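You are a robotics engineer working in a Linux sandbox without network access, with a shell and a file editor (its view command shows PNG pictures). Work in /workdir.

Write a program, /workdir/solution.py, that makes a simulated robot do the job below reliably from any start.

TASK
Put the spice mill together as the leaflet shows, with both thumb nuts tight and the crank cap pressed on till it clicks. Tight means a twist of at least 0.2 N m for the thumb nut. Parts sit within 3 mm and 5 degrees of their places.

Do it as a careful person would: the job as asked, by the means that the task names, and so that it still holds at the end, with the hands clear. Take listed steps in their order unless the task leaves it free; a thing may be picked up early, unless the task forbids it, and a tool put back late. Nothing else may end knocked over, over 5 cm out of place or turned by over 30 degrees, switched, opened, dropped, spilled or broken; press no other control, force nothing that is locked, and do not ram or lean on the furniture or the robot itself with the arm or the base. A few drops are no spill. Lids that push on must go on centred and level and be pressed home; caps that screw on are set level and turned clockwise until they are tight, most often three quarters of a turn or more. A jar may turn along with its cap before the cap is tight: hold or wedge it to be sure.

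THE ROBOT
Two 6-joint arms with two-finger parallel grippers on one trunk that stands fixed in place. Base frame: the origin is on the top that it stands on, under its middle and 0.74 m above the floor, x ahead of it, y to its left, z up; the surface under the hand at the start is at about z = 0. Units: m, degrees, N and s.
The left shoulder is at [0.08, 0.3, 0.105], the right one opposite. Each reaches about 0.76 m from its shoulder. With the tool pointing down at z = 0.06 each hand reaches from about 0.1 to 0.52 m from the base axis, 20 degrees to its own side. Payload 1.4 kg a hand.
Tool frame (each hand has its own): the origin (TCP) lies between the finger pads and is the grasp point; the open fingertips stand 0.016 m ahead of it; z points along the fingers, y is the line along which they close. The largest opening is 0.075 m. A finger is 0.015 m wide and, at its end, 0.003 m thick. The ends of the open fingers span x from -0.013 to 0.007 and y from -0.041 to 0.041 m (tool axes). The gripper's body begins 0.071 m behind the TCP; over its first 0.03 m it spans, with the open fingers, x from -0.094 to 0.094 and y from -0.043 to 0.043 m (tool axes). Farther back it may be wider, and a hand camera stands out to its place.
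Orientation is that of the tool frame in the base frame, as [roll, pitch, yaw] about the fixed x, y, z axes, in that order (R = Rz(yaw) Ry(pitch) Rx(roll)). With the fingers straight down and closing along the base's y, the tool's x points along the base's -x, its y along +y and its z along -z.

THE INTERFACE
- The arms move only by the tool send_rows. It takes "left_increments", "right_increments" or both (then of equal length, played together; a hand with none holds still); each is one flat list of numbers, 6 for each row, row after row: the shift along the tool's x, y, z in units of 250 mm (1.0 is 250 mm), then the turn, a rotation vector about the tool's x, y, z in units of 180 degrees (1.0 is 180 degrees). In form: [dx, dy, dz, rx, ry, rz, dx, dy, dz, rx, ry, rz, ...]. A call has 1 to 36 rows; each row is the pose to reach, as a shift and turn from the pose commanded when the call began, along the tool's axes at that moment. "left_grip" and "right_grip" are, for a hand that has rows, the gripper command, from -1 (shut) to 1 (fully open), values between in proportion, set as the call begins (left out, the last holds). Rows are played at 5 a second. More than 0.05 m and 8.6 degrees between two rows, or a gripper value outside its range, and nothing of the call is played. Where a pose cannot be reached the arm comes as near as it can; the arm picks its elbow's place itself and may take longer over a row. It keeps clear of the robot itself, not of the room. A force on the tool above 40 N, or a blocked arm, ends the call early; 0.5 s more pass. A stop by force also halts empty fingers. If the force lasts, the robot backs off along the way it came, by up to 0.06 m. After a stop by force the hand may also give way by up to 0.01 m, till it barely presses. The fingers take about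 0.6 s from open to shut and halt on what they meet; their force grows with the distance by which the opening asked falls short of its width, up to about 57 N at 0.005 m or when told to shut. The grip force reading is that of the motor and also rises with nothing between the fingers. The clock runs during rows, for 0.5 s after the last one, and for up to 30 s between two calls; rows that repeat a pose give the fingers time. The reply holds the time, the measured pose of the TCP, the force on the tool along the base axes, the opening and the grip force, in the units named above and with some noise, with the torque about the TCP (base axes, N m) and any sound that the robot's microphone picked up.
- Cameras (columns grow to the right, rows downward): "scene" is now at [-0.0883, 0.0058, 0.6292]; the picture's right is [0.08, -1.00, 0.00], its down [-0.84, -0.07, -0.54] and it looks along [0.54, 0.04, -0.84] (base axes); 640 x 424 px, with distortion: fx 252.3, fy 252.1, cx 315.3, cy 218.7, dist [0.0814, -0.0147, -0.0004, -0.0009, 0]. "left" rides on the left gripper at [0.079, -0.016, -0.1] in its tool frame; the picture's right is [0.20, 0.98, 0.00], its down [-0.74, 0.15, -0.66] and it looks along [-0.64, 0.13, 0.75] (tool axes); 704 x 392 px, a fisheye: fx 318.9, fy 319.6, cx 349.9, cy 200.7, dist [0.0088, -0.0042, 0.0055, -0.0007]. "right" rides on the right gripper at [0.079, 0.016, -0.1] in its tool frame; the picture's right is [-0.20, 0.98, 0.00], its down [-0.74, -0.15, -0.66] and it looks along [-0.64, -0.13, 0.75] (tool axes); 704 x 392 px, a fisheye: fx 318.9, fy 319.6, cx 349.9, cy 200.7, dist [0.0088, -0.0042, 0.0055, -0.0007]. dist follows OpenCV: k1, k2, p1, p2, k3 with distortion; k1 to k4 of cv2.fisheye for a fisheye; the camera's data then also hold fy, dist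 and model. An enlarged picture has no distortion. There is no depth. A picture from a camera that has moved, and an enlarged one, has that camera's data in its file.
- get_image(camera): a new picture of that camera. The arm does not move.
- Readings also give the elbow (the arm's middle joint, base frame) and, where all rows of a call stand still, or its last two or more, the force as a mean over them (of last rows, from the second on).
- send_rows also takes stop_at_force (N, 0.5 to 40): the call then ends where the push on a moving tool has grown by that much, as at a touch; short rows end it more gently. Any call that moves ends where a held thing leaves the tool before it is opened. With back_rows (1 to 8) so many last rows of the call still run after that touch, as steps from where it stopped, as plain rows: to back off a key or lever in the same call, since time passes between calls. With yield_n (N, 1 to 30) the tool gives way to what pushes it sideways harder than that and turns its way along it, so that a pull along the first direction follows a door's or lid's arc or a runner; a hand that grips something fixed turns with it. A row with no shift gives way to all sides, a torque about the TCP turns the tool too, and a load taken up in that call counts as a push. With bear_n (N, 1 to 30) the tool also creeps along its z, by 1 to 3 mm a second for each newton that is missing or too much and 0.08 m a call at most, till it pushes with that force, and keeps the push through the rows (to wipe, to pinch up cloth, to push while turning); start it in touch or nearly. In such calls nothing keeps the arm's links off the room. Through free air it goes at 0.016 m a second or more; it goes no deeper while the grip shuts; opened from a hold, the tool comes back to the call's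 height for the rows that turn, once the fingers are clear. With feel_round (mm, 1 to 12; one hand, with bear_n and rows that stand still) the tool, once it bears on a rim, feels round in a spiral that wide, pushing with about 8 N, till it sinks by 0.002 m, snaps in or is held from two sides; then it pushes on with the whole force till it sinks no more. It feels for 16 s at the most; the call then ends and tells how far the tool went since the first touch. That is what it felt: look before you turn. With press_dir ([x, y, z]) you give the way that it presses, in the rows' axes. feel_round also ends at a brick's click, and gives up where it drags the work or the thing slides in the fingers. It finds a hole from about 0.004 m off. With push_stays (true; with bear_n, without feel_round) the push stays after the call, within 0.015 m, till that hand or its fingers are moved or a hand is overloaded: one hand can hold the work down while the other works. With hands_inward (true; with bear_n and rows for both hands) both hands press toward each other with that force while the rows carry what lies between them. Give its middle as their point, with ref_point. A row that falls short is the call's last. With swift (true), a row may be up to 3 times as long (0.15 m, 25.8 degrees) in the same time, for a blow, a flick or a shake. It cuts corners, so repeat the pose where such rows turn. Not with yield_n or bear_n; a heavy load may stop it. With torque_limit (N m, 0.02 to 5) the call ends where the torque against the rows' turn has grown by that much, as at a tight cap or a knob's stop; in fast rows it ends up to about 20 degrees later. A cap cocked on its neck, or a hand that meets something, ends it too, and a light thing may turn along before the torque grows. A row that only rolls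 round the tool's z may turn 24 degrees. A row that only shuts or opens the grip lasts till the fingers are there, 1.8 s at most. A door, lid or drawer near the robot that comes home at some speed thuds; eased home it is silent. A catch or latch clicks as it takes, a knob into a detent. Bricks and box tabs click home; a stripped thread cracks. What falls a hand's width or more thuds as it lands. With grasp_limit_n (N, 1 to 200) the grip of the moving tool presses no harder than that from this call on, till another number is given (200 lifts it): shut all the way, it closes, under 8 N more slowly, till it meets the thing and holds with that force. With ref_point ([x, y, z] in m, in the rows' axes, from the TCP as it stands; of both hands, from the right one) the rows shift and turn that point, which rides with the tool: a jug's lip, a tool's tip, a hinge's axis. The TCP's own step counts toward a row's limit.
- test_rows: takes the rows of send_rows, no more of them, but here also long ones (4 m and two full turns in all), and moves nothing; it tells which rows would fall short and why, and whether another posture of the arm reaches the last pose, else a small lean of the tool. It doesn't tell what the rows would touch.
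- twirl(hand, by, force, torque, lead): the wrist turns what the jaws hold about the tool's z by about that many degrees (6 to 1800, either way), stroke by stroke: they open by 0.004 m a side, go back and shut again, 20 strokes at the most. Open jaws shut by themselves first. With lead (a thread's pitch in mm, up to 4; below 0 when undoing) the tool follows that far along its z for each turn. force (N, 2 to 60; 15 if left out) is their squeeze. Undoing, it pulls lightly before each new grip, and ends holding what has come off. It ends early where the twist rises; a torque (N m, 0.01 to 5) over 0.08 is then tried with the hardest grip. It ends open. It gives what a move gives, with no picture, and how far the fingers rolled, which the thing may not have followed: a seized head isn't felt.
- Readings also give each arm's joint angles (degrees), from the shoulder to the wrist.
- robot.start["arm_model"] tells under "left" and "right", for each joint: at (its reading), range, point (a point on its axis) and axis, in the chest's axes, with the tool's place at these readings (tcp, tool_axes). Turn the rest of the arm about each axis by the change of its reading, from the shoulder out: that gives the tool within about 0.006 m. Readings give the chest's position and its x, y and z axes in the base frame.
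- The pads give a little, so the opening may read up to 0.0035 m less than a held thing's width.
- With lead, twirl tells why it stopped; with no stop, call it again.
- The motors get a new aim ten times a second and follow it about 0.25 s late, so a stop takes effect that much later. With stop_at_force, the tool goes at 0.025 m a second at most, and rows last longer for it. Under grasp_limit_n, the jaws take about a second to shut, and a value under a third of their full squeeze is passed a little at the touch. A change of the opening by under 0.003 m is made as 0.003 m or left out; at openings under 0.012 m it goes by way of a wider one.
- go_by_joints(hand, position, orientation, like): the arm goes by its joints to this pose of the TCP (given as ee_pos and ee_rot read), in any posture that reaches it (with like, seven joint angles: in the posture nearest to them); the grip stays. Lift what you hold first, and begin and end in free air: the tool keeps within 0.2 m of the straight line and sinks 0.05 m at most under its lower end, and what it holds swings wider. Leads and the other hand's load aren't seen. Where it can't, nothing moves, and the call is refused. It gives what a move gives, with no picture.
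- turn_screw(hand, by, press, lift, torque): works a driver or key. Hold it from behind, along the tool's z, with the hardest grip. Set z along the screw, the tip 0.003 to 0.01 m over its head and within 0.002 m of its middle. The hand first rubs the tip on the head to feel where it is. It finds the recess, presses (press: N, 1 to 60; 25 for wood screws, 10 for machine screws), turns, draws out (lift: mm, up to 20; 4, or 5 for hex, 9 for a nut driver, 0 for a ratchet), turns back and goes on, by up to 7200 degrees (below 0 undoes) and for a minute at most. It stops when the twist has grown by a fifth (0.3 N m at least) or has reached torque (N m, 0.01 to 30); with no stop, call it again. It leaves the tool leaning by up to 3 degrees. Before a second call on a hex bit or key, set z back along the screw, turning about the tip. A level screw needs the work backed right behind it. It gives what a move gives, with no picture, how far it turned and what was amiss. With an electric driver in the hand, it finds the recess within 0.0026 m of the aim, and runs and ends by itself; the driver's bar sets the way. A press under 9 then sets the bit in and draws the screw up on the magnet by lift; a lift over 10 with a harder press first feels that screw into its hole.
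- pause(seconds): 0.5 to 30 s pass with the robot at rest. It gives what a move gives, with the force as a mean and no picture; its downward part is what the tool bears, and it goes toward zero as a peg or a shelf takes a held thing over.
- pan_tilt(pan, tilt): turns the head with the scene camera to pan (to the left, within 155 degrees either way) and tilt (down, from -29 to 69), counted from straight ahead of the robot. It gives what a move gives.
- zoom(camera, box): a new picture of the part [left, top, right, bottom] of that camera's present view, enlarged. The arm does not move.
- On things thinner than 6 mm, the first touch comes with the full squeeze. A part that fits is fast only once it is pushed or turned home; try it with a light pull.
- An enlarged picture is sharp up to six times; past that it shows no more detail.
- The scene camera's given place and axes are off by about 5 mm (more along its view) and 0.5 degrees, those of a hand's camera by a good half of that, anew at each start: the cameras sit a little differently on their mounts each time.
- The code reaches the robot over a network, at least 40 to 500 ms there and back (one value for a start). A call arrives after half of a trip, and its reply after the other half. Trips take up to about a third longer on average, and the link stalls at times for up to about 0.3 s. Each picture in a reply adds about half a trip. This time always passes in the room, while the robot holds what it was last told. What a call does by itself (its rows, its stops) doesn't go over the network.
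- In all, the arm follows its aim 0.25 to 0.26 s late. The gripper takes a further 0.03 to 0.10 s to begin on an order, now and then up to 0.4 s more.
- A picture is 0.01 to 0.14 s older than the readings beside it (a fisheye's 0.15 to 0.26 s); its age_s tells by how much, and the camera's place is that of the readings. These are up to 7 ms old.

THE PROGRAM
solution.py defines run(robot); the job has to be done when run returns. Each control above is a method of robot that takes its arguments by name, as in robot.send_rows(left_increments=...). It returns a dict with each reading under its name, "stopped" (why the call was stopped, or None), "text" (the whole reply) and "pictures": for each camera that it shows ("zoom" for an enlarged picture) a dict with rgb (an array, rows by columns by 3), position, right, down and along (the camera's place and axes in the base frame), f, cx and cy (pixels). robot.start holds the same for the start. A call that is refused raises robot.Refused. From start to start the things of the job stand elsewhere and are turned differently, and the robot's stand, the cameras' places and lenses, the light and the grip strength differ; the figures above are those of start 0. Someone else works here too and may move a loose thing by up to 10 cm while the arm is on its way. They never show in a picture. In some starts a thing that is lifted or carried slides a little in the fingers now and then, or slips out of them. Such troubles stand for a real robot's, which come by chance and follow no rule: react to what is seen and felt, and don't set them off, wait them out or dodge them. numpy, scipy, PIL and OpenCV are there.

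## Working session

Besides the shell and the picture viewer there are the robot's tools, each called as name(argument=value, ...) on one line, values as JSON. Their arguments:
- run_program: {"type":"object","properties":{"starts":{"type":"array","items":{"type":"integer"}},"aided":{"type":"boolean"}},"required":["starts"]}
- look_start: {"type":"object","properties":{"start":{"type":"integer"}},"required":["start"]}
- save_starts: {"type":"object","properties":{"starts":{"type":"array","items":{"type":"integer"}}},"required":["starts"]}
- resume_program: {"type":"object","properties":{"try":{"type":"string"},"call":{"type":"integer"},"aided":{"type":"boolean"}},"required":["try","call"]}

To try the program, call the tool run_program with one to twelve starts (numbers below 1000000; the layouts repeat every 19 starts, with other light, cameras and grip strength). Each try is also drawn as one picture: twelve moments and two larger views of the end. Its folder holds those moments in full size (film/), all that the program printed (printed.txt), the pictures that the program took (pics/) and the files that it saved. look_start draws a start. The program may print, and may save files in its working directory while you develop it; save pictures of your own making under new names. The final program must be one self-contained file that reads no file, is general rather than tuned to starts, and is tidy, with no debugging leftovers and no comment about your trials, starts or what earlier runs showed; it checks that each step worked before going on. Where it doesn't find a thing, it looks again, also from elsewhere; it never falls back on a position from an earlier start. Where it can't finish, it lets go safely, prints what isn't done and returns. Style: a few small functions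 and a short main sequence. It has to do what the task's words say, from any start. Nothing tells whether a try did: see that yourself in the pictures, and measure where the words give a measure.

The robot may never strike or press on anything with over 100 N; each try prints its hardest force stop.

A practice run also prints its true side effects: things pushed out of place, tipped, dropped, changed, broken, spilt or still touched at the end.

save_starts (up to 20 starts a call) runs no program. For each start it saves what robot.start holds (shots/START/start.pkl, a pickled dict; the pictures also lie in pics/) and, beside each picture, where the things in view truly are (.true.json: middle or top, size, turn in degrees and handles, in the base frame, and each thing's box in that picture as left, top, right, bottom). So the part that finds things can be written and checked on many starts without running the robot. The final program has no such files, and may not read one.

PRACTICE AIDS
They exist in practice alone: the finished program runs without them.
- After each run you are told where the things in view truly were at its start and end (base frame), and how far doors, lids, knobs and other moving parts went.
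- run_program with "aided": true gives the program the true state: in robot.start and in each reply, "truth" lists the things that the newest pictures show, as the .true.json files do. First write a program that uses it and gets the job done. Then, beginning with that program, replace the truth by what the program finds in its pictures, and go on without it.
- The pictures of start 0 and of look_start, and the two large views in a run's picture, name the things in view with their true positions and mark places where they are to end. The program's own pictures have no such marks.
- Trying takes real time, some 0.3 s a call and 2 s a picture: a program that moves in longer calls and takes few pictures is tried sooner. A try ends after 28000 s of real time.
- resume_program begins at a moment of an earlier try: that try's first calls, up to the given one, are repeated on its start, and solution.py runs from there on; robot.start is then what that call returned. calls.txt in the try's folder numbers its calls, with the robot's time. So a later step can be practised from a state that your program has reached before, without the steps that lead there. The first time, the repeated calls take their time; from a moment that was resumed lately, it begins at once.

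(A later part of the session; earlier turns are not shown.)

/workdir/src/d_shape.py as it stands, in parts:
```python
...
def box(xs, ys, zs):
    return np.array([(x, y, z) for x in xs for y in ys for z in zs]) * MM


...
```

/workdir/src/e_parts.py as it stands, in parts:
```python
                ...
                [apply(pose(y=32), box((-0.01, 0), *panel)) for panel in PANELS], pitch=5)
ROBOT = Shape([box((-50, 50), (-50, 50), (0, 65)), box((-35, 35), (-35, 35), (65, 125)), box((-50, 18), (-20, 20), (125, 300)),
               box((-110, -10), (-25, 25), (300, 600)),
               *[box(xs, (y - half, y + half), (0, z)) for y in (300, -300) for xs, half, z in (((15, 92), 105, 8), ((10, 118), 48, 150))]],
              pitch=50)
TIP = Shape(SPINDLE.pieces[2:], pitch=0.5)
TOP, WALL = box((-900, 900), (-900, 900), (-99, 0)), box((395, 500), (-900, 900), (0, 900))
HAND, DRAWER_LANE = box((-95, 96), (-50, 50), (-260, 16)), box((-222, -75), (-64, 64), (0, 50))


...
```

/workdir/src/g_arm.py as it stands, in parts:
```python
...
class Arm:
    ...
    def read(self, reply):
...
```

```bash
cd /workdir && cat src/i_bench.py src/j_handle.py
```

```text
# ---------------------------------------------------------------- the bench: what stands where

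class Bench:
    def __init__(self, robot):
        self.robot, self.arms = robot, [Arm(robot, "left"), Arm(robot, "right")]
        self.parts = new_parts()
        self.drawer, self.ring, self.spindle, self.hopper, *self.nuts, self.crank, self.cap = self.parts
        self.mill, self.block, self.leaflet = Thing("mill", MILL), Thing("block", BLOCK, 4), Thing("leaflet", LEAFLET)
        self.overview, self.scene_fix = None, np.eye(4)

    def things(self, *but):
        held = [arm.part for arm in self.arms]
        return [t for t in (self.mill, self.block, self.leaflet, *self.parts) if t.T is not None and t not in (*but, *held)]

    def room(self, arm, *but):
        """All that an arm must keep clear of while the other one rests."""
        fixed = [(np.eye(4), corners) for corners in (TOP, *ROBOT.pieces)] + [(self.mill.T, WALL), (forward(-arm.side, REST), HAND)]
        return Room(fixed + [piece for thing in self.things(*but) for piece in solid(thing)])

    def blinds(self, thing, arm=None):
        """The shapes that may hide the thing."""
        middle = apply(thing.T, thing.shape.middle)
        near = [(t.shape, t.T) for t in self.things(thing, self.leaflet)
                if norm(apply(t.T, t.shape.middle) - middle) < t.shape.radius + thing.shape.radius + 0.06]
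        return near + ([(arm.part.shape, arm.T @ arm.hold)] if arm and arm.part not in (None, thing) else [])

    def go(self, arm, T, **options):
        """Moves an arm round the things to a tool pose."""
        self.rest(*[other for other in self.arms if other is not arm or not arm.sure])
        arm.offset, arm.resting = arm.usual_offset, False
        arm.travel(route(arm, self.room(arm), inverse(arm.side, T)), **options)

    def rest(self, *arms):
        for arm in arms:
            if not arm.resting:
                arm.offset = arm.usual_offset
                arm.travel(route(arm, self.room(arm), REST))
            if not arm.sure:
                arm.jump(REST)
            arm.resting = True

    def scene(self, at=None, radius=0.0):
        """A picture from the scene camera; enlarged round a place, if one is given."""
        if at is None:
            picture = self.robot.get_image(camera="scene")["pictures"]["scene"]
            self.overview = View(picture, self.scene_fix @ camera_pose(picture))
            return self.overview
        picture = self.robot.zoom(camera="scene", box=self.overview.box_round(at, radius))["pictures"]["zoom"]
        return View(picture, self.scene_fix @ camera_pose(picture))

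    def find_mill(self):
        poses = [pose((0.32, y, 0), z=turn) for y in (-0.2, 0, 0.2) for turn in range(-66, 67, 6)]
        for pan in (25, -25, 0)[::-1]:
            self.robot.pan_tilt(pan=pan, tilt=58)
            T, share = best_stand(self.scene(), MILL, poses, 120)
            if DEBUG: print('mill', share, T[:2, 3], heading(T))
            if share > 0.55:
                self.mill.T = self.scene(apply(T, MILL.middle), 0.14).locate(MILL, T, (5, 5, 0, 0, 0, 2))[0]
                return
        raise Trouble("the mill is not to be seen")

    def scan(self, look):
        """Finds the missing things among the patches that stand out from the table in a camera's view."""
        wide, passed = look(), (abs(apply(inv(self.mill.T), TABLE)[..., :2] + (0.045, 0)) > (0.405, 0.57)).any(-1)
        for _ in range(16):
            missing = {t.shape: t for t in (self.block, *self.parts[::-1]) if t.T is None and t is not self.spindle}
            known = [(t.shape, t.T) for t in self.things()]
            cells = open_table(wide, [*known, (ROBOT, np.eye(4))])
            warm, dark = tints(wide, cells) if cells.any() else (cells, cells)
            patch = largest_patch((warm | dark) & ~passed)
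            if patch is None or not missing:
                break
            close = look(TABLE[patch].mean(0), 0.04 + 1.5 * CELL * patch.sum() ** 0.5)
            thing, T = recognise(close, missing.values(), patch, known, cells, warm, dark)
            if DEBUG: print('  patch', TABLE[patch].mean(0)[:2], patch.sum(), thing and thing.name, snap(close, [(thing.shape, T, known)] if thing else [], 'patch'))
            if thing is None:
                passed |= patch
                continue
            thing.T = T
            if thing is self.block and self.spindle.T is None:
                T, share = close.locate(SPINDLE, T, (1, 1, 1, 1, 1, 1), others=known)
                self.spindle.T = thing.T if share > 0.35 else None

    def survey(self):
        """Looks over the table with the scene camera and finds all the loose things anew."""
        self.rest(*self.arms)
        for thing in (self.block, *self.parts):
            thing.T = thing.T if thing.fitted else None
        poses = [self.mill.T @ pose((0.17, y, 0), z=turn) for y in (-0.3, -0.1, 0.1, 0.3) for turn in range(-21, 22, 3)]
        T, share = best_stand(self.scene(), LEAFLET, poses, 130, [(MILL, self.mill.T)], (10, 10, 3, 0.5, 0.5, 3))
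        if DEBUG: print('leaflet', share, T[:2, 3], heading(T))
        self.leaflet.T = T if share > 0.42 else None
        self.scan(self.scene)

    def search(self):
        """Looks with the hands, from close by, for parts that the scene camera did not show."""
        ring = lathe((45, 10), sides=12)
        for x, y in ((0.13, 0), (0.12, 0.16), (0.12, -0.16), (-0.16, 0), (0, 0.3), (0, -0.3), (-0.1, 0.42), (-0.1, -0.42)):
            if all(part.T is not None for part in self.parts):
                return
            point = apply(self.mill.T, (x, y, 0))
            options = [(sum(MILL.hides(ring + (x, y, 0), apply(inv(self.mill.T) @ T, arm.lens.eye))) + 20 * norm(T[:3, 3] - point), arm, T)
                       for arm in self.arms for T in vantages(arm, self.room(arm), point)]
            if options:
                _, arm, T = min(options, key=lambda option: option[0])
                self.go(arm, T, opening=75)
                self.scan(arm.look)

    def sight(self, arm, doubt=(2, 2, 2, 0.6, 0.6, 0.6)):
        """Finds where the hand truly is from its view of the mill."""
        rough, before, arm.offset = doubt[0] > 5, arm.offset, arm.usual_offset
        view = arm.look() if rough else arm.look(apply(self.mill.T, (0, 0, 0.075)), 0.11)
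        T, share = view.locate(MILL, self.mill.T, doubt, arm.T, self.blinds(self.mill, arm), *((100, 6) if rough else ()))
        if DEBUG: print(f'  sight {share:.2f}', apart(arm.T, self.mill.T @ inv(T) @ arm.T, (0, 0, 0)), snap(view, [(MILL, T, self.blinds(self.mill, arm))], 'sight'))
        if share > 0.55:
            arm.learn(T, self.mill.T)
        else:
            arm.offset = before
        return share > 0.55

    def sample_views(self, arm):
        """Looks at the mill from postures far apart; gives their joint readings and the mill's pose in the tool frame."""
        poses, samples, tried = vantages(arm, self.room(arm), apply(self.mill.T, (0, 0, 0.06))), [], []
        while poses and len(samples) < 4 and len(tried) < 8:
            others = tried or [np.array([0, 0, 200, 0, 90, 0])]
            poses.sort(key=lambda T: min(norm((inverse(arm.side, T) - q) * (1, 2, 2, 1, 1, 0.5)) for q in others))
            self.go(arm, poses.pop(), opening=75)
            tried.append(arm.q)
            if self.sight(arm, (14, 14, 8, 4, 4, 4)):
                arm.usual_offset = arm.offset
                if self.sight(arm):
                    samples.append((arm.q - arm.offset, inv(arm.T) @ self.mill.T))
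        if len(samples) < 2:
            raise Trouble(f"the {arm.name} hand does not see the mill")
        return samples

    def calibrate(self):
        """Finds the errors of the joint readings, and by how much the scene camera misplaces things."""
        def misfit(x):
            mill = moved(self.mill.T, *x[12:14]) @ pose(z=x[14])
            errors = [apart(mill, forward(arm.side, q + offset) @ seen, (0, 0, 0.06)) / (1, 1, 1, 0.4, 0.4, 0.4)
                      for arm, offset, views in zip(self.arms, (x[:6], x[6:12]), samples) for q, seen in views]
            return np.r_[np.ravel(errors), x / np.r_[(1, 0.6, 0.6, 3, 3, 3) * 2, 12, 12, 1]]
        samples = [self.sample_views(arm) for arm in self.arms]
        x = least_squares(misfit, np.zeros(15), loss="soft_l1", f_scale=2).x
        if DEBUG: print('calib', x, 'rms', np.sqrt((misfit(x)[:-15] ** 2).mean()))
        self.arms[0].usual_offset, self.arms[1].usual_offset = x[:6], x[6:12]
        self.scene_fix = moved(self.mill.T, *x[12:14]) @ pose(z=x[14]) @ inv(self.mill.T)
        for thing in self.things():
            thing.T = self.scene_fix @ thing.T

    def spot(self, arm, part, doubt):
        """Finds a part anew from the hand, near where it is thought to be."""
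        view = arm.look(apply(part.T, part.shape.middle), part.shape.radius + 2 * doubt[0] * MM)
        T, share = view.locate(part.shape, part.T, doubt, others=self.blinds(part, arm))
        if DEBUG: print(f'  spot {part.name} {share:.2f}', apart(part.T, T, (0, 0, 0)), snap(view, [(part.shape, T, self.blinds(part, arm))], 'spot'))
        if share > 0.5:
            part.T = T
        return share > 0.5


# ---------------------------------------------------------------- handling parts

DOWN = np.array([0, 0, -1.0])
PECKS = [(0, 0), (0, 0), (0.9, 0), (-0.9, 0), (0, 0.8), (0, -0.8), (1.7, 0), (-1.7, 0)]


def check_hold(arm):
    """Measures how the part sits in the fingers."""
    part, grasp = arm.part, arm.T @ pose((0, 0, 0.01))
    if abs(arm.opening - part.width + 1.5) > 5:
        arm.part = None
        raise Trouble(f"the {part.name} is not in the fingers")
    view = arm.look(apply(arm.T @ arm.hold, part.shape.middle), part.shape.radius + 8 * MM)
    T, share = view.locate(part.shape, arm.T @ arm.hold, (1.5, 0.5, 1.5, 0.7, 1.5, 0.7), grasp)
    if share < 0.62:
        slid = view.locate(part.shape, arm.T @ arm.hold, (5, 0.7, 5, 3, 12, 8), grasp, guesses=100, fits=6)
        T, share = slid if slid[1] > share + 0.05 else (T, share)
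    if DEBUG: print(f'  hold {part.name} {arm.opening:.1f} {share:.2f}', untwist(inv(arm.T) @ T @ inv(arm.hold)) / UNITS, snap(view, [(part.shape, T, ())], 'hold'))
    if share < 0.45:
        raise Trouble(f"the {part.name} sits askew in the fingers")
    arm.hold = inv(arm.T) @ T


def way_out(bench, part, T):
    """The shift (mm) that frees a part from the table, or from the mill if it is there."""
    if norm((T - bench.mill.T @ part.seat)[:2, 3]) > 0.05:
        return 0, 0, 25
    return bench.mill.T[:3, :3] @ part.entry + (0, 0, 6 if part.entry[2] else 0)


def take(bench, arm, part, grip):
    bench.go(arm, part.T @ grip @ pose((0, 0, -45 * MM)), opening=gape(part))
    for doubt, back in (((10, 10, 5, 1, 1, 4), 12), ((2, 2, 2, 0.7, 0.7, 1), 0)):
        if not bench.spot(arm, part, doubt):
            raise Trouble(f"the {part.name} is not where it was")
        arm.glide(part.T @ grip @ pose((0, 0, -back * MM)), step=8 if back else 4)
    arm.settle(part.T @ grip, (0, 0, 0.01), (1, 1, 1, 1.2, 1.2, 1.5))
    arm.grip(0, grasp_limit_n=200)
    arm.part, arm.hold = part, inv(arm.T) @ part.T
    arm.hold[1, 3] -= apply(arm.hold, (0, 0, (part.tips + 5) * MM))[1]
    arm.glide(moved(arm.T, *way_out(bench, part, part.T)), step=5)
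    check_hold(arm)


def let_go(arm, width):
    """Takes the strain off, opens the fingers and backs away."""
    arm.play([arm.q + arm.lead(np.zeros(6))] * 2)
    arm.grip(min(75, width + 14))
    arm.glide(arm.T @ pose((0, 0, -35 * MM)))


def release(arm):
    part, arm.part = arm.part, None
    part.T = arm.T @ arm.hold
    let_go(arm, part.width)


def set_down(bench, arm, T):
    bench.go(arm, moved(T, z=25) @ inv(arm.hold))
    check_hold(arm)
    arm.glide(moved(T, z=-4) @ inv(arm.hold), step=4)
    part = arm.part
    release(arm)
    part.T = pose(part.T[:3, 3] * (1, 1, 0), z=heading(part.T))


def free_places(bench, part):
    """Places on the table, between the arms, with room for the part in any turn."""
    others = Room([piece for thing in bench.things(part) for piece in solid(thing)] + [(np.eye(4), c) for c in ROBOT.pieces]
                  + ([] if bench.drawer.fitted or part is bench.drawer else [(bench.mill.T, DRAWER_LANE)]))
    middle = part.shape.middle * (1, 1, 0)
    rim = lathe((norm(part.shape.corners[:, :2] - middle[:2], axis=1).max() / MM, 5), (0, 5), sides=16)
    places = [(others.gap(pose((x, y, 0)), rim), (x, y, 0)) for x in np.arange(0.13, 0.46, 0.03) for y in np.arange(-0.39, 0.4, 0.03)
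              if (abs(apply(inv(bench.mill.T), (x, y, 0))[:2] + (0.03, 0)) < (0.27, 0.48)).all()]
    chosen = []
    for gap, place in sorted(places, key=lambda p: 60 * abs(p[1][1]) - min(p[0], 40)):
        if gap > 10 and len(chosen) < 12 and all(norm(np.subtract(place, other)) > 0.065 for other in chosen):
            chosen.append(place)
    return chosen


def fitting_tables(bench, part):
    entry = bench.mill.T[:3, :3] @ part.entry
    rooms = {arm: bench.room(arm, part, *(() if part is not bench.drawer else [p for p in bench.parts if in_lane(bench, p)])) for arm in bench.arms}
    return {arm: with_swing(ease_table(arm, rooms[arm], part, bench.mill.T @ part.seat, entry), part.swing) for arm in bench.arms}


def in_lane(bench, part):
    return part.T is not None and Room([(bench.mill.T, DRAWER_LANE)]).gap(part.T, part.shape.cloud) == 0


def plan_fit(bench, part, taking, fitting):
    """The best (ease, arm, grip, seat) for taking the part straight to its seat."""
    options = [(*pair_up(part, taking[arm], fitting[arm], range(0, 360, 360 // part.turns)), arm) for arm in bench.arms]
    score, tilt, head, turn, arm = max(options, key=lambda option: option[0])
    return score, arm, grip_on(part, head, tilt), bench.mill.T @ part.seat @ pose(z=turn)


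def plan_relay(bench, part, taking, fitting):
    """The best (ease, arm, grip, pose) for moving the part to a place on the table from which it can be fitted."""
    options, rooms = [(-np.inf,) * 4], {arm: bench.room(arm, part) for arm in bench.arms}
    round_part = norm(part.shape.middle[:2]) < MM
    for place, turn in itertools.product(free_places(bench, part), ALL_ROUND[::2]):
        T = pose(place, z=turn) @ pose(part.shape.middle * (-1, -1, 0))
        if round_part and turn:
            tables = {arm: np.roll(table, -2, axis=1) for arm, table in tables.items()}
        else:
            tables = {arm: ease_table(arm, rooms[arm], part, T, headings=ALL_ROUND if round_part else part.headings) for arm in bench.arms}
        onward = plan_fit(bench, part, tables, fitting)[0]
        for arm in bench.arms:
            score, tilt, head, _ = pair_up(part, taking[arm], tables[arm], [0])
            options.append((min(score, onward) + 0.1 * min(abs(score - onward), 10), arm, grip_on(part, head, tilt), T))
    return max(options, key=lambda option: option[0])


def fetch(bench, part, aside=False):
    """Takes the part with a hand that can fit it, moving it over the table first if need be; or just moves it aside."""
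    for _ in range(3):
        taking = {arm: ease_table(arm, bench.room(arm, part), part, part.T) for arm in bench.arms}
        fitting = fitting_tables(bench, part)
        score, arm, grip, seat = plan_fit(bench, part, taking, fitting)
        if DEBUG: print('plan', part.name, round(score, 1), arm.name, round(180 - lean(grip)), round(heading(grip @ pose(y=180))), 'aside' if aside else '')
        relay = plan_relay(bench, part, taking, fitting) if aside or (score < 0 and part is not bench.spindle) else (-np.inf,)
        if DEBUG and len(relay) > 1: print('relay', round(relay[0], 1), relay[1].name, round(180 - lean(relay[2])), relay[3][:2, 3], heading(relay[3]))
        if max(relay[0], -np.inf if aside else score) < -8:
            break
        if not aside and relay[0] < score + 2:
            take(bench, arm, part, grip)
            return arm, seat
        _, arm, grip, T = relay
        take(bench, arm, part, grip)
        set_down(bench, arm, T)
        if aside:
            return arm, T
    raise Trouble(f"no hand can take the {part.name}")


def align(bench, arm, T, within=(0.4, 0.4, 1, 0.8, 0.8, 1), point=(0, 0, 0), rounds=4):
    """Brings a point of the held part to its place in a pose near the mill, by eye."""
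    check_hold(arm)
    for _ in range(rounds):
        bench.sight(arm)
        at = apply(arm.hold, point)
        error = apart(arm.T, T @ inv(arm.hold), at)
        if DEBUG: print('  align', error)
        if (abs(error) < np.multiply(within, 1.3)).all():
            break
        if abs(error).max() > 4:
            arm.glide(T @ inv(arm.hold), step=4)
        arm.settle(T @ inv(arm.hold), at, within)


def advance(arm, T, way, stride=6):
    """Moves the held part along a way to a pose, in short strides; tells how far (mm) from there it is held up."""
    def left():
        return (T - arm.T @ arm.hold)[:3, 3] @ way / MM
    stalls = 0
    while left() > 1.2 and stalls < 3:
        before, step = left(), min(left(), stride)
        arm.glide(moved(T, *(way * (step - before))) @ inv(arm.hold), step=3)
        if DEBUG: print('   advance', round(before - step, 1), apart(T, arm.T @ arm.hold, (0, 0, 0)), arm.force)
        if before - left() < 0.5 * step and left() > 1.2:
            arm.press(way * (4 + 2 * stalls), arm.hold[:3, 3], shake=0.5)
            if DEBUG: print('   shake', apart(T, arm.T @ arm.hold, (0, 0, 0)), arm.force)
            T = pose((arm.T @ arm.hold - T)[:3, 3] + way * left() * MM) @ T
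            stalls += 1 if before - left() > 1.5 else 2
    return left()


def lower(bench, arm, seat, start, goal, **aim):
    """Lowers the held part from one height over its seat to another (mm), trying a little aside if it catches."""
    for peck in PECKS:
        target = moved(seat, *(pose(z=heading(arm.T))[:2, :2] @ peck))
        align(bench, arm, moved(target, z=start), **aim)
        if advance(arm, moved(target, z=goal), DOWN) < 4:
            return
        arm.glide(moved(arm.T, z=max(3, start - (arm.T @ arm.hold - seat)[2, 3] / MM)), step=3)
    raise Trouble(f"the {arm.part.name} does not go in")


def confirm(bench, arm, part, seat, within=2.5):
    """Checks by eye that a part sits on its seat."""
    part.T = seat
    bench.sight(arm)
    seen = bench.spot(arm, part, (1, 1, 3, 1.5, 1.5, 1.5) if part.entry[2] else (3, 1, 1, 1, 1, 1))
    error = apart(seat, part.T, part.shape.middle)
    if DEBUG: print('  confirm', part.name, seen, error)
    if not seen or norm(error[:3]) > within or norm(error[3:]) > 4:
        raise Trouble(f"the {part.name} is not on its seat")
```

```bash
cd /workdir && cat src/k_steps.py exp/common.py; cat tmp/s1.py tmp/s2.py dev.py tools.py mont.py
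```

```text
# ---------------------------------------------------------------- the steps of the leaflet

def fit_drawer(bench, drawer):
    for part in bench.parts[1:]:
        if in_lane(bench, part) and part is not bench.spindle:
            fetch(bench, part, aside=True)
    arm, seat = fetch(bench, drawer)
    bench.go(arm, seat @ pose((-0.075, 0, 0.01)) @ inv(arm.hold))
    for side, up in ((0, 0), (0, 0), (0.8, 0.5), (-0.8, 0.5), (0, -1), (0, 1.5)):
        aim = seat @ pose((0, side * MM, up * MM))
        align(bench, arm, aim @ pose((-0.0595, 0, 0.008), y=1.5), (1.5, 0.5, 1.5, 1, 1, 1), (0.093, 0, 0))
        align(bench, arm, aim @ pose((-0.0595, 0, 0.002), y=1.5), (1.5, 0.5, 2, 1, 1, 1), (0.093, 0, 0), rounds=1)
        if advance(arm, aim @ pose((-0.04, 0, 0.002), y=1.5), seat[:3, 0], 7) < 4 and advance(arm, aim @ pose((0, 0, 0.001)), seat[:3, 0], 14) < 15:
            release(arm)
            return push_drawer(bench, drawer, seat @ pose((0.035, 0, 0)))
        arm.glide(seat @ pose((-0.063, 0, 0.003)) @ inv(arm.hold), step=4)
    raise Trouble("the drawer does not go in")


def push_drawer(bench, drawer, home):
    """Pushes the drawer home by its knob with the shut fingers."""
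    tips, knob = Thing("fingertips", CAP, tips=13), home @ pose((-0.029, 0, 0))
    tables = [ease_table(arm, bench.room(arm, drawer), tips, knob, knob[:3, 0] * -60)[:, 0] for arm in bench.arms]
    k, i = np.unravel_index(np.argmax(tables), np.shape(tables))
    arm, grip = bench.arms[k], grip_on(tips, 0, TILTS[i])
    bench.go(arm, knob @ pose((-0.06, 0, 0)) @ grip, opening=0)
    bench.sight(arm)
    for x in (-40, -20, 0, 12, -30):
        arm.glide(knob @ pose((x * MM, 0, 0)) @ grip, step=4)
        if DEBUG: print('  poke', x, apart(knob @ grip, arm.T, (0, 0, 0)), arm.force)
    confirm(bench, arm, drawer, home)


def fit_ring(bench, ring):
    arm, seat = fetch(bench, ring)
    bench.go(arm, moved(seat, z=28) @ inv(arm.hold))
    lower(bench, arm, seat, 16, -1)
    release(arm)
    confirm(bench, arm, ring, seat)


def fit_spindle(bench, spindle):
    arm, seat = fetch(bench, spindle)
    bench.go(arm, moved(seat, z=48) @ inv(arm.hold))
    lower(bench, arm, seat, 37, 12, within=(1, 1, 2, 1, 1, 30), rounds=2)
    lower(bench, arm, seat, 11, -1, within=(0.4, 0.4, 1.5, 0.8, 0.8, 30))
    release(arm)
    confirm(bench, arm, spindle, seat)


def fit_hopper(bench, hopper):
    arm, seat = fetch(bench, hopper)
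    bench.go(arm, moved(seat, z=104) @ inv(arm.hold))
    lower(bench, arm, seat, 55, 24, within=(0.6, 0.6, 2, 0.7, 0.7, 1), point=(0, 0, 0.04))
    lower(bench, arm, seat, 24, -1, within=(0.5, 0.5, 1.5, 0.7, 0.7, 0.5))
    release(arm)
    confirm(bench, arm, hopper, seat)


def fit_nut(bench, nut):
    arm, seat = fetch(bench, nut)
    bench.go(arm, moved(seat, z=35) @ inv(arm.hold))
    lower(bench, arm, seat, 20, 8, within=(0.4, 0.4, 1, 0.7, 0.7, 20))
    release(arm)
    confirm(bench, screw_down(bench, nut), nut, seat)


def widest_swing(bench, nut):
    """The arm, tilt, middle heading and half stroke with which a nut on its stud is best turned."""
    options = []
    for arm in bench.arms:
        table = ease_table(arm, bench.room(arm, nut), nut, bench.mill.T @ nut.seat, (0, 0, 10))
        for half in range(15, 91, 15):
            least = with_swing(table, half)
            i, j = np.unravel_index(least.argmax(), least.shape)
            options.append((min(least[i, j], 5) + 0.1 * half - 99 * (least[i, j] < 0), arm, TILTS[i], ALL_ROUND[j], half))
    if DEBUG: print([(round(float(o[0]), 1), o[1].name, *o[2:]) for o in options])
    return max(options, key=lambda option: option[0])[1:]


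def screw_down(bench, nut):
    """Runs a nut down its stud, stroke by stroke, until it is tight; gives the arm that did it."""
    arm, tilt, middle, half = widest_swing(bench, nut)
    nut.T = bench.mill.T @ nut.seat @ pose((0, 0, 7 * MM))
    grips = [grip_on(nut, middle + turn, tilt) for turn in np.linspace(half, -half, half * 2 // 7 + 1)]
    bench.go(arm, moved(nut.T, z=25) @ grips[0], opening=40)
    bench.sight(arm)
    arm.glide(nut.T @ grips[0], step=4)
    for stroke in range(2000 // half):
        if stroke % 3 == 0 and not bench.spot(arm, nut, (1.5, 1.5, 1.5, 0.05, 0.05, 0.05)):
            break
        arm.settle(nut.T @ grips[0], (0, 0, 0.01), (1.5, 1.5, 1.5, 2, 2, 5), tries=2)
        arm.grip(0, grasp_limit_n=30)
        free = arm.follow([moved(nut.T, z=-1) @ grip for grip in grips[1:]], torque_limit=0.25)
        if DEBUG: print('  stroke', stroke, arm.torque, arm.opening, apart(bench.mill.T @ nut.seat, nut.T, (0, 0, 0))[:3], apart(nut.T @ grips[-1], arm.T, (0, 0, 0)))
        if not free and tighten(arm, nut):
            let_go(arm, nut.width)
            return arm
        arm.grip(38)
        now = min(range(len(grips)), key=lambda k: norm(nut.T @ grips[k] - arm.T))
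        arm.follow([nut.T @ grip for grip in grips[now::-1]])
    let_go(arm, nut.width)
    raise Trouble("a thumb nut does not get tight")


def tighten(arm, nut):
    """Twists the nut harder and harder with the full grip; tells whether it holds well over the asked twist."""
    arm.grip(0, grasp_limit_n=200)
    for ahead in range(2, 12):
        twisted = nut.T @ pose(z=-ahead) @ inv(nut.T) @ arm.T
        arm.play([inverse(arm.side, twisted) + arm.lag.mean(0)] * 4)
        if DEBUG: print('   tighten', ahead, arm.torque, round(heading(arm.T), 1), arm.aim - arm.q)
        if abs(arm.torque[2]) > 0.45:
            return True
    return False


def find_hex(bench, arm):
    """Measures where the top of the spindle stands, and how its hexagon is turned."""
    spindle = bench.spindle
    spindle.T = bench.mill.T @ spindle.seat
    bench.sight(arm)
    view, others = arm.look(apply(spindle.T, TIP.middle), 0.015), bench.blinds(spindle, arm)
    centred = view.locate(TIP, spindle.T, (1.2, 1.2, 0.3, 0, 0, 20), others=others)[0]
    poses = [pose(centred[:3, 3], z=heading(spindle.T) + turn) for turn in range(-30, 30, 6)]
    fits = [view.fit(TIP, T, T, (1, 1, 0.3, 0, 0, 4), T, others, 0.3) for T in poses]
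    T, share = max(fits, key=lambda found: found[1])
    if DEBUG: print('  hex', np.array([f[1] for f in fits]), apart(spindle.T, T, (0, 0, 0)), snap(view, [(TIP, T, others)], 'hex'))
    if share < 0.5:
        raise Trouble("the top of the spindle is not to be seen")
    spindle.T = T
    return (heading(inv(bench.mill.T) @ T) + 30) % 60 - 30


def fit_crank(bench, crank):
    arm, seat = fetch(bench, crank)
    bench.go(arm, moved(seat, z=48) @ inv(arm.hold))
    turn = find_hex(bench, arm)
    seat = moved(seat, *(bench.spindle.T - seat)[:2, 3] / MM)
    arm.glide(moved(seat, z=28) @ pose(z=turn) @ inv(arm.hold), step=6)
    lower(bench, arm, seat @ pose(z=turn), 22, -1, within=(0.4, 0.4, 1, 0.7, 0.7, 1.5))
    here = pose((arm.T @ arm.hold)[:3, 3], z=heading(seat))
    arm.follow([here @ pose(z=a) @ inv(arm.hold) for a in np.linspace(turn, -np.clip(turn, -7, 7), 10)])
    arm.settle(here @ inv(arm.hold), arm.hold[:3, 3], (1.5, 1.5, 2, 1.5, 1.5, 0.7))
    release(arm)
    confirm(bench, arm, crank, seat)


def fit_cap(bench, cap):
    arm, seat = fetch(bench, cap)
    bench.go(arm, moved(seat, z=35) @ inv(arm.hold))
    bench.sight(arm)
    bench.spot(arm, bench.crank, (1.2, 1.2, 0.3, 0.3, 0.3, 2))
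    seat = moved(seat, *(bench.crank.T - seat)[:2, 3] / MM)
    lower(bench, arm, seat, 11, 3, within=(0.4, 0.4, 1, 0.7, 0.7, 20))
    for force in (8, 14, 20, 26):
        arm.press(DOWN * force, arm.hold[:3, 3])
        if DEBUG: print('  press', force, apart(seat, arm.T @ arm.hold, (0, 0, 0)), arm.force)
    release(arm)
    confirm(bench, arm, cap, seat)


# ---------------------------------------------------------------- the job

def run(robot):
    if DEBUG: robot = Tap(robot)
    bench = Bench(robot)
    for arm in bench.arms:
        arm.wake()
    bench.find_mill()
    bench.survey()
    bench.calibrate()
    bench.search()
    if DEBUG: report(bench); save(bench, 'wake')
    go_on(bench)


def go_on(bench):
    steps = (fit_drawer, fit_ring, fit_spindle, fit_hopper, fit_nut, fit_nut, fit_crank, fit_cap)
    for k, (part, step) in enumerate(zip(bench.parts, steps)):
        if not part.fitted:
            step(bench, part)
            part.fitted = True
            if DEBUG: save(bench, str(k))
    bench.rest(*bench.arms)
import pickle,time
DEBUG=1
np.set_printoptions(precision=2,suppress=True,linewidth=200)
SN=[0]
say=print
LOG=open('log.txt','w')
def print(*a,**k): say(*a,**k,file=LOG,flush=True)
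def snap(v,items,tag):
    im=v.rgb[...,::-1].copy()
    for shape,T,others in items:
        p,uv,n=v.edges(shape,T,others,most=1500)
        if len(uv):
            o,t=v.match(uv,n,1.5)
            for u,tt in zip(uv,t): cv2.circle(im,tuple(int(x) for x in u*16),14,(0,255,0) if tt>.3 else (0,0,255),-1,cv2.LINE_AA,4)
    SN[0]+=1; cv2.imwrite(f'd{SN[0]:03d}_{tag}.jpg',im); return f'#{SN[0]}'
NAME={'mill drawer':0,'ring burr':1,'burr spindle':2,'brass hopper':3,'thumb nut':4,'mill crank':6,'crank cap':7}
MILLY={0:.18,1:-.069,2:-.12,3:-.02,4:-.02,5:.031,6:.03,8:-.069,9:.18,10:.03,11:-.02,12:-.02,13:-.02,14:-.069,15:-.069,16:-.07,17:.18,18:-.02}
def tpose(t):
    n=t['name']; c=t['centre']; T=pose((c[0],c[1],max(t['foot_top_z'][0],0)),z=t['yaw'])
    if n=='mill drawer': return T@pose(z=90)@pose((-0.034,0,0))
    if n in('ring burr','burr spindle'): return T@pose(z=90)
    if n=='mill crank': return T@pose((-0.0355,0,0))
    if n=='leaflet': return T@pose(z=90)@pose((-0.096,0,0))
    return T
def truth_in(b,truth):
    nut=0
    for t in truth:
        if t['name'] in NAME:
            k=NAME[t['name']]
            if k==4: k+=nut; nut+=1
            b.parts[k].T=tpose(t)
        elif t['name']=='spindle block': b.block.T=tpose(t)
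        elif t['name']=='leaflet': b.leaflet.T=tpose(t)
def show_truth(b,*names):
    r=b.robot.get_image(camera='scene')
    for t in r.get('truth',[]):
        if t['name'] in names: print('TRUTH',t['name'],apply(inv(b.mill.T),t['centre'])*1000,t['yaw'],t.get('tilt'),t['foot_top_z'])
def wake(robot):
    b=Bench(robot)
    for a in b.arms:
        a.play([[a.q[0],0,88,75,90,0]]); a.jump(np.array([5,-5,88,75,90,0.])); a.travel(REST)
        a.align_camera()
    robot.pan_tilt(pan=0,tilt=58); r=robot.get_image(camera='scene'); truth_in(b,robot.start['truth']); truth_in(b,r['truth'])
    v=View(r['pictures']['scene'],camera_pose(r['pictures']['scene']))
    T=v.search(MILL,[pose((.3255,0.03,0))],170,level=True)[0]; T,q=v.locate(MILL,T,(10,10,0,0,0,3)); print('mill',T[:2,3]*1000,heading(T),q)
    b.mill.T=T
    d=pose((T[0,3]-(.3255 if T[0,3]>.3 else .275),0,0))
    for t in b.things(b.mill): t.T=d@t.T
    b.calibrate()
    return b
def plan(b,part):
    seat=b.mill.T@part.seat; room=b.room(part); opts=[]
    for a in b.arms:
        o=pair_up(part,ease_table(a,room,part,part.T),ease_table(a,room,part,seat,seat[:3,:3]@inv(part.seat)[:3,:3]@part.entry),range(0,360,360//part.turns)); opts.append((o,a.name,a))
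    print('plan',part.name,[o[:2] for o in opts])
    (e,tilt,head,turn),_,a=max(opts)
    return a,grip_on(part,head,tilt),seat@pose(z=turn)
class Tap:
    def __init__(s,robot,n=0): s.r=robot; s.n=n; s.start=robot.start; s.Refused=robot.Refused
    def __getattr__(s,k):
        f=getattr(s.r,k)
        def g(**kw):
            s.n+=1; r=f(**kw); s.last=r
            t=r['text']
            if r.get('stopped'): print('   STOP',s.n,r['stopped'])
            for l in t.split('\n'):
                if not l.startswith(('time','left_','right_','chest','head pan','taken','left joints allow','right joints allow')) and l!=r.get('stopped'): print('   NOTE',s.n,k,l[:300],[x for x in r if not x.startswith(('time','left_','right_','chest','head','text','stopped','pictures','truth'))])
            return r
        return g
def save(b,tag):
    st=dict(n=b.robot.n,things=[{k:v for k,v in vars(t).items() if k in('T','fitted')} for t in (b.mill,b.block,b.leaflet,*b.parts)],
      arms=[{k:(b.parts.index(v) if k=='part' and v else v.data if k=='lens' else {} if k=='reply' else v) for k,v in vars(a).items() if k!='robot'} for a in b.arms],
      rest={k:v for k,v in vars(b).items() if k not in('robot','arms','parts','mill','block','leaflet')})
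    pickle.dump(st,open(f'ck_{tag}.pkl','wb')); print('CHECKPOINT',tag,b.robot.n)
def load(robot,run,tag):
    import glob
    st=pickle.load(open(glob.glob(f'/workdir/runs/{run}*/ck_{tag}.pkl')[0],'rb'))
    b=Bench.__new__(Bench); b.robot=Tap(robot,st['n']); b.parts=new_parts(); vars(b).update(st['rest'])
    b.mill, b.block, b.leaflet = Thing("mill", MILL), Thing("block", BLOCK), Thing("leaflet", LEAFLET)
    for t,d in zip((b.mill,b.block,b.leaflet,*b.parts),st['things']): vars(t).update(d)
    b.arms=[]
    for d in st['arms']:
        a=Arm.__new__(Arm); vars(a).update(d); a.robot=b.robot; a.lens=View(d['lens'],a.mount); a.part=None if d['part'] is None else b.parts[d['part']]; b.arms.append(a); a.given_mount=getattr(a,'given_mount',None) if hasattr(a,'given_mount') else GM(a,robot)
    return b

LAG=open('lag.txt','w')
def laglog(a,before,aims):
    import sys
    say(sys._getframe(2).f_code.co_name,a.side,a.part.name.replace(' ','_') if a.part else '-',*np.r_[before,a.motors,a.aim-a.offset,a.force].round(2),file=LAG,flush=True)
def collect(b,part,tag,n=3,radius=None):
    log=[]; holder=next((a for a in b.arms if a.part is part),None)
    T0=holder.T@holder.hold if holder else part.T
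    pt=apply(T0,part.shape.middle); radius=radius or part.shape.radius+.008
    def shot(a):
        if b.sight(a,(3,3,3,1,1,1)):
            v=a.look(pt,radius); snap(v,[(part.shape,T0,())],tag)
            log.append((v.data,v.T,[(x.T,x.opening) for x in b.arms]))
    if holder: shot(holder)
    for a in b.arms:
        if a is holder: continue
        mid=(pt+apply(b.mill.T,(0,0,.07)))/2
        P=[T for T in vantages(a,b.room(),mid) if not holder or (min(norm(apply(T,p)-apply(holder.T,r)) for p in ((0,0,0),(.08,0,-.1),(-.05,0,-.1)) for r in ((0,0,0),(.08,0,-.1),(-.05,0,-.1),(-.04,0,-.2)))>.13 and (T[1,3]-holder.T[1,3])*a.side>.0)]
        done=[]
        for k in range(n):
            if not P: break
            P.sort(key=lambda T:min([norm((T@a.mount)[:3,3]-d) for d in done] or [-T[2,3]])); T=P.pop(); done.append((T@a.mount)[:3,3])
            b.go(a,T); shot(a)
        b.go(a)
    pickle.dump((log,T0,[(t.name,t.T) for t in b.things(part,b.leaflet)]),open(f'views_{tag}.pkl','wb'))
DOWN=np.array([0,0,-1.])

def GM(a,robot):
    d=pickle.load(open('/workdir/shots/3/start.pkl','rb'))
    return inv(pose(d[a.name+'_ee_pos'],*d[a.name+'_ee_rot']))@camera_pose(d['pictures'][a.name])
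import sys; sys.path.insert(0,'/workdir')
from dev import *
class Fake:
    def __init__(s,i):
        L=slog(i); s.src=[L[0]['pictures']['scene']]+[r['pictures']['zoom'] for r in sorted(L[1:],key=lambda r:r['pictures']['zoom']['f'])]; s.src=[View(p,camera_pose(p)) for p in s.src]; s.n=0
        s.truth={}
        for r in L:
            for x in r.get('truth',[]): s.truth[x['name']+str(x['centre'])]=x
    def __call__(s,at=None,radius=0):
        if at is None: return s.src[0]
        s.n+=1; w=s.src[0]; d=unit(at-w.eye); r=unit(np.cross(w.T[:3,1],d)); T=pose(w.eye); T[:3,:3]=np.array([r,np.cross(d,r),d]).T
        f=min(1800,212*norm(at-w.eye)/radius); v,u=np.mgrid[0:424,0:424]; P=apply(T,np.stack([(u-212)/f,(v-212)/f,u*0+1.],-1)); im=np.zeros((424,424,3),np.uint8)
        for x in s.src:
            uv=x.pixels(P); m=x.inside(uv); 
            if m.any(): im[m]=cv2.remap(x.rgb,uv.astype(np.float32),None,cv2.INTER_CUBIC)[m]
        return View(dict(rgb=im,f=f,cx=212,cy=212),T)
if __name__=='__main__':
  ims=[]
  for i in range(19):
    t0=time.time(); F=Fake(i); v=F(); cells=open_table(v,[],0); t=tints(v,cells)
    B=blobs(t['warm']); mill=Thing('mill',MILL)
    res=[recognise(v,mill,TABLE[b].mean(0),[],range(-60,61,6)) for b in B[:3]]; T,q=max(res,key=lambda r:r[1])
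    z=F(apply(T,MILL.middle),.14); T2,q2=z.locate(MILL,T,(5,5,0,0,0,2))
    P=[T2@pose((.17,y,0),z=a) for y in (.1,.3) for a in range(-21,22,3)]
    S=v.search(LEAFLET,P,130,[(MILL,T2)],level=True)[:5]; R=[v.fit(LEAFLET,S_,S_,(10,10,3,.5,.5,3),S_,[(MILL,T2)],4) for S_ in S]; L,ql=max(R,key=lambda r:r[1])
    print(i,np.round([r[1] for r in res],2),T[:2,3]*1000,round(heading(T),1),round(q2,2),T2[:2,3]*1000,round(heading(T2),1),'leaf',round(ql,2),apply(L,(.108,0,0))[:2]*1000,round(heading(L)-90),[(x['centre'][:2],x['yaw']) for x in F.truth.values() if x['name']=='leaflet'],round(time.time()-t0,1))
    cells=open_table(v,[(MILL,T2),(LEAFLET,L)],3); t=tints(v,cells); im=cv2.remap(v.rgb[...,::-1].copy(),v.pixels(TABLE).astype(np.float32),None,cv2.INTER_LINEAR); im[~cells]//=2; im[t['warm']]=(0,0,255); im[t['dark']]=(255,0,0); ims.append(im[::-1,::-1].copy())
  mont(ims,'tmp/a.png',4,400)
import sys; sys.path.insert(0,'/workdir'); sys.path.insert(0,'/workdir/tmp')
from s1 import *
import dev
G=vars(dev)
for f in sorted(glob.glob('/workdir/src/[h-k]*_*.py')): exec(open(f).read(),G)
G['DEBUG']=int(sys.argv[1]); G['snap']=lambda *a:''
class R:
    def __init__(s,i): s.start=pickle.load(open(f'/workdir/shots/{i}/start.pkl','rb'))
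    def pan_tilt(s,**k): pass
for i in map(int,sys.argv[2:]) if len(sys.argv)>2 else range(19):
    t0=time.time(); b=G['Bench'](R(i)); F=Fake(i); b.scene=F; b.rest=lambda *a:0; b.find_mill(); b.survey(); out=[]
    for p in b.parts+[b.block]:
        if p.T is None: out.append(p.name+' MISSING'); continue
        c=apply(p.T,p.shape.middle); d,t=min(((norm(c[:2]-t['centre'][:2]),t) for t in F.truth.values()),key=lambda x:x[0]+.003*(p.name.split()[0] not in x[1]['name']))
        dy=(heading(p.T)-t['yaw']-90*(p.name in('drawer','ring burr'))+180/p.turns)%(360/p.turns)-180/p.turns
        if p.name.split()[0] not in t['name'] or d>.02 or (abs(dy)>4 and p.turns<24): out.append(f"{p.name}->{t['name']} {d*1000:.0f} {dy:.0f}")
    print(i,F.n,round(time.time()-t0,1),b.leaflet.T is not None,out)
import sys; sys.path.insert(0,'/workdir')
from tools import *
import time
DEBUG=False
for f in sorted(glob.glob('/workdir/src/[a-g]*_*.py')): exec(open(f).read())
np.set_printoptions(precision=2,suppress=True,linewidth=180)
def draw(v,shape,T,others=(),im=None,s=1,col=(0,255,0)):
    if im is None: im=cv2.resize(v.rgb[...,::-1],None,fx=s,fy=s,interpolation=cv2.INTER_CUBIC).copy()
    p,uv,n=v.edges(shape,T,others,most=3000)
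    if len(uv):
      o,t=v.match(uv,n,1.5)
      for u,tt in zip(uv,t): cv2.circle(im,tuple(int(x) for x in ((u+.5)*s-.5)*16),int(16*1.0),col if tt>.3 else (0,0,255),-1,cv2.LINE_AA,4)
    return im
NAME={'mill drawer':'drawer','ring burr':'ring','burr spindle':'spindle','brass hopper':'hopper','mill crank':'crank','thumb nut':'nut','crank cap':'cap'}
def truepose(t):
    n=NAME[t['name']]; c=t['centre']; T=pose((c[0],c[1],t['foot_top_z'][0]),z=t['yaw'])
    if n=='drawer': return T@pose(z=90)@pose((-0.031,0,0))
    if n=='ring': return T@pose(z=90)
    if n=='crank': return T@pose((-0.0355,0,0))
    return T
import sys,json,pickle,glob,os
sys.path.insert(0,'/workdir/src')
import numpy as np,cv2
from mont import mont
def loadpic(f):
    p=json.load(open(f[:-4]+'.json')); p={k:(np.array(v) if isinstance(v,list) else v) for k,v in p.items()}
    p['rgb']=cv2.imread(f)[...,::-1].copy(); return p
def back(p,u,z):
    d=np.array(p['along'])+(u[0]-p['cx'])/p['f']*np.array(p['right'])+(u[1]-p['cy'])/p['f']*np.array(p['down'])
    return p['position']+d*(z-p['position'][2])/d[2]
def slog(i):
    return pickle.load(open(glob.glob(f'/workdir/runs/00[78]_start{i}/log.pkl')[0],'rb'))
import sys,cv2,numpy as np
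def mont(files,out,cols=2,w=None):
    ims=[cv2.imread(f) if isinstance(f,str) else f for f in files]
    if w: ims=[cv2.resize(i,(w,int(i.shape[0]*w/i.shape[1])),interpolation=cv2.INTER_AREA) for i in ims]
    H=max(i.shape[0] for i in ims);W=max(i.shape[1] for i in ims)
    rows=(len(ims)+cols-1)//cols
    M=np.zeros((H*rows,W*cols,3),np.uint8)
    for k,i in enumerate(ims):
        M[k//cols*H:k//cols*H+i.shape[0],k%cols*W:k%cols*W+i.shape[1]]=i
        if isinstance(files[k],str): cv2.putText(M,files[k].split('/')[-1][:-4],(k%cols*W+3,k//cols*H+14),0,0.45,(0,255,255),1)
    cv2.imwrite(out,M)
if __name__=='__main__':
    mont(sys.argv[4:],sys.argv[1],int(sys.argv[2]),int(sys.argv[3]) or None)
```

```bash
cd /workdir && python3 - <<'E'
import re
s=open('src/e_parts.py').read()
s=s.replace('''box((-50, 18), (-20, 20), (125, 300)),
               box((-110, -10), (-25, 25), (300, 600)),
''','''box((-50, 18), (-20, 20), (125, 300)),
''')
s=s.replace('''TOP, WALL = box((-900, 900), (-900, 900), (-99, 0)), box((395, 500), (-900, 900), (0, 900))
''','''TOP, WALL = box((-900, 900), (-900, 900), (-99, 0)), box((395, 500), (-900, 900), (0, 900))
MAST = box((-110, -10), (-25, 25), (300, 600))
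''')
open('src/e_parts.py','w').write(s)
s=open('src/i_bench.py').read()
s=s.replace("(TOP, *ROBOT.pieces)","(TOP, MAST, *ROBOT.pieces)")
open('src/i_bench.py','w').write(s)
E
time python3 tmp/s2.py 0
```

```text
0 9 11.0 True ['block->burr spindle 6 -1']
1 9 11.5 True ['block->burr spindle 10 -0']
2 10 13.1 True ['block->burr spindle 9 0']
3 9 11.5 True ['block->burr spindle 13 1']
4 9 11.9 True ['block->burr spindle 7 -0']
5 9 10.4 True ['block->burr spindle 12 -0']
6 9 11.6 True ['crank cap MISSING', 'block->burr spindle 3 0']
7 9 11.1 True ['block->burr spindle 4 -0']
8 8 10.3 True ['crank cap MISSING', 'block->burr spindle 12 0']
9 9 12.1 True ['block->burr spindle 5 1']
10 9 11.5 True ['block->burr spindle 4 -0']
11 9 11.2 True ['block->burr spindle 1 -0']
12 9 10.7 True ['block->burr spindle 12 0']
13 9 11.8 True ['block->burr spindle 4 -0']
14 9 11.7 True ['block->burr spindle 12 0']
15 9 11.8 True ['thumb nut MISSING', 'block->burr spindle 8 -0']
16 12 15.1 True ['hopper MISSING', 'crank cap->brass hopper 62 4', 'block->burr spindle 8 0']
17 8 10.9 True ['crank cap MISSING', 'block->burr spindle 0 -0']
18 9 10.4 True ['block->burr spindle 8 0']
real	3m40.424s
user	3m41.764s
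sys	0m0.860s
```

```bash
cd /workdir && time python3 tmp/s2.py 2 16; ls shots/16/pics; cat shots/16/pics/*scene.true.json | head -c 3000
```

```text
mill 0.8095733599225468 [ 0.33 -0.06] 0.216494031268719
leaflet 0.7454866441221418 [0.5  0.23] -5.22032677084734
     block share 0.64 shown 1.00 filled 0.97 of patch 0.59
     crank cap share 0.50 shown 1.00 filled 1.00 of patch 0.07
     crank share 0.53 shown 1.00 filled 0.99 of patch 0.27
     thumb nut share 0.34 shown 1.00 filled 1.00 of patch 0.11
     hopper share 0.31 shown 1.00 filled 0.59 of patch 0.88
     ring burr share 0.43 shown 1.00 filled 0.92 of patch 0.33
     drawer share 0.72 shown 1.00 filled 0.83 of patch 1.00
  patch [0.27 0.29] 1981 drawer 
     block share 0.88 shown 1.00 filled 0.60 of patch 1.00
     crank cap share 0.71 shown 1.00 filled 0.29 of patch 0.15
     crank share 0.56 shown 0.66 filled 0.43 of patch 0.17
     thumb nut share 0.44 shown 1.00 filled 0.27 of patch 0.20
     hopper share 0.30 shown 0.58 filled 0.34 of patch 0.77
     ring burr share 0.43 shown 1.00 filled 0.66 of patch 0.56
  patch [0.41 0.2 ] 868 block 
     crank cap share 0.67 shown 1.00 filled 0.99 of patch 0.17
     crank share 0.62 shown 0.49 filled 0.99 of patch 0.32
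     thumb nut share 0.52 shown 1.00 filled 1.00 of patch 0.28
     hopper share 0.92 shown 0.37 filled 0.96 of patch 0.95
     ring burr share 0.46 shown 0.83 filled 0.93 of patch 0.69
  patch [ 0.49 -0.04] 844 crank cap 
     crank share 0.54 shown 0.14 filled 1.00 of patch 0.14
     thumb nut share 0.52 shown 0.29 filled 1.00 of patch 0.13
     hopper share 0.92 shown 0.28 filled 0.95 of patch 0.95
     ring burr share 0.47 shown 0.45 filled 0.92 of patch 0.57
  patch [ 0.48 -0.04] 550 None 
     crank share 0.34 shown 1.00 filled 0.46 of patch 0.49
     thumb nut share 0.49 shown 1.00 filled 0.00 of patch 0.36
     hopper share 0.23 shown 0.45 filled 0.02 of patch 0.00
     ring burr share 0.82 shown 1.00 filled 0.69 of patch 1.00
  patch [ 0.18 -0.09] 399 ring burr 
     crank share 0.43 shown 0.36 filled 0.84 of patch 0.64
     thumb nut share 0.39 shown 1.00 filled 0.75 of patch 0.64
  patch [0.44 0.03] 267 None 
     crank share 0.88 shown 1.00 filled 0.72 of patch 1.00
     thumb nut share 0.49 shown 1.00 filled 0.00 of patch 0.61
  patch [ 0.29 -0.18] 228 crank 
     thumb nut share 0.89 shown 1.00 filled 0.75 of patch 1.00
  patch [ 0.28 -0.36] 172 thumb nut 
     thumb nut share 0.87 shown 0.59 filled 0.85 of patch 0.96
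  patch [ 0.2  -0.39] 110 thumb nut 
  patch [ 0.43 -0.26] 89 None 
  patch [ 0.15 -0.62] 22 None 
16 12 14.0 True ['hopper MISSING', 'crank cap->brass hopper 62 4', 'block->burr spindle 8 0']
000_left.json
000_left.png
000_left.true.json
000_right.json
000_right.png
000_right.true.json
000_scene.json
000_scene.png
000_scene.true.json
{"time_s": 0.0, "things": [{"name": "mill drawer", "centre": [0.256, 0.276, 0.02], "size": [0.065, 0.114, 0.039], "yaw": 70.0, "tilt": 0, "foot_top_z": [0.0, 0.039], "box": [155, 259, 201, 305]}, {"name": "ring burr", "centre": [0.171, -0.093, 0.013], "size": [0.044, 0.051, 0.026], "yaw": 98.0, "tilt": 0, "foot_top_z": [0.0, 0.026], "box": [314, 273, 333, 293]}, {"name": "burr spindle", "centre": [0.408, 0.189, 0.063], "size": [0.025, 0.025, 0.11], "yaw": -101.0, "tilt": 0, "foot_top_z": [0.008, 0.118], "box": [206, 207, 222, 232]}, {"name": "brass hopper", "centre": [0.434, -0.046, 0.032], "size": [0.168, 0.07, 0.063], "yaw": -94.0, "tilt": 0, "foot_top_z": [0.0, 0.063], "box": [267, 196, 305, 221]}, {"name": "mill crank", "centre": [0.261, -0.184, 0.016], "size": [0.09, 0.021, 0.033], "yaw": 168.0, "tilt": 0, "foot_top_z": [0.0, 0.033], "box": [342, 236, 351, 263]}, {"name": "thumb nut", "centre": [0.181, -0.399, 0.009], "size": [0.027, 0.025, 0.018], "yaw": 149.0, "tilt": 0, "foot_top_z": [0.0, 0.018]}, {"name": "thumb nut", "centre": [0.266, -0.365, 0.009], "size": [0.027, 0.025, 0.018], "yaw": -100.0, "tilt": 0, "foot_top_z": [0.0, 0.018], "box": [399, 233, 408, 243]}, {"name": "crank cap", "centre": [0.415, -0.266, 0.009], "size": [0.018, 0.018, 0.018], "yaw": -17.0, "tilt": 0, "foot_top_z": [0.0, 0.018], "box": [354, 204, 360, 211]}, {"name": "spindle block", "centre": [0.408, 0.189, 0.008], "size": [0.06, 0.06, 0.016], "yaw": -101.0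, "tilt": 0, "foot_top_z": [0.0, 0.016], "box": [206, 221, 231, 240]}, {"name": "leaflet", "centre": [0.607, 0.207, 0.133], "size": [0.42, 0.193, 0.265], "yaw": -96.0, "tilt": 0, "foot_top_z": [0.0, 0.265], "box": [126, 103, 275, 212]}, {"name": "wooden key", "centre": [0.315, 0.711, 0.006], "size": [0.02, 0.071, 0.012], "yaw": -87.0, "tilt": 0, "foot_top_z": [0.0, 0.012], "box": [-24, 282, 2, 312]}]}
real	0m14.925s
user	0m15.030s
sys	0m0.216s
```

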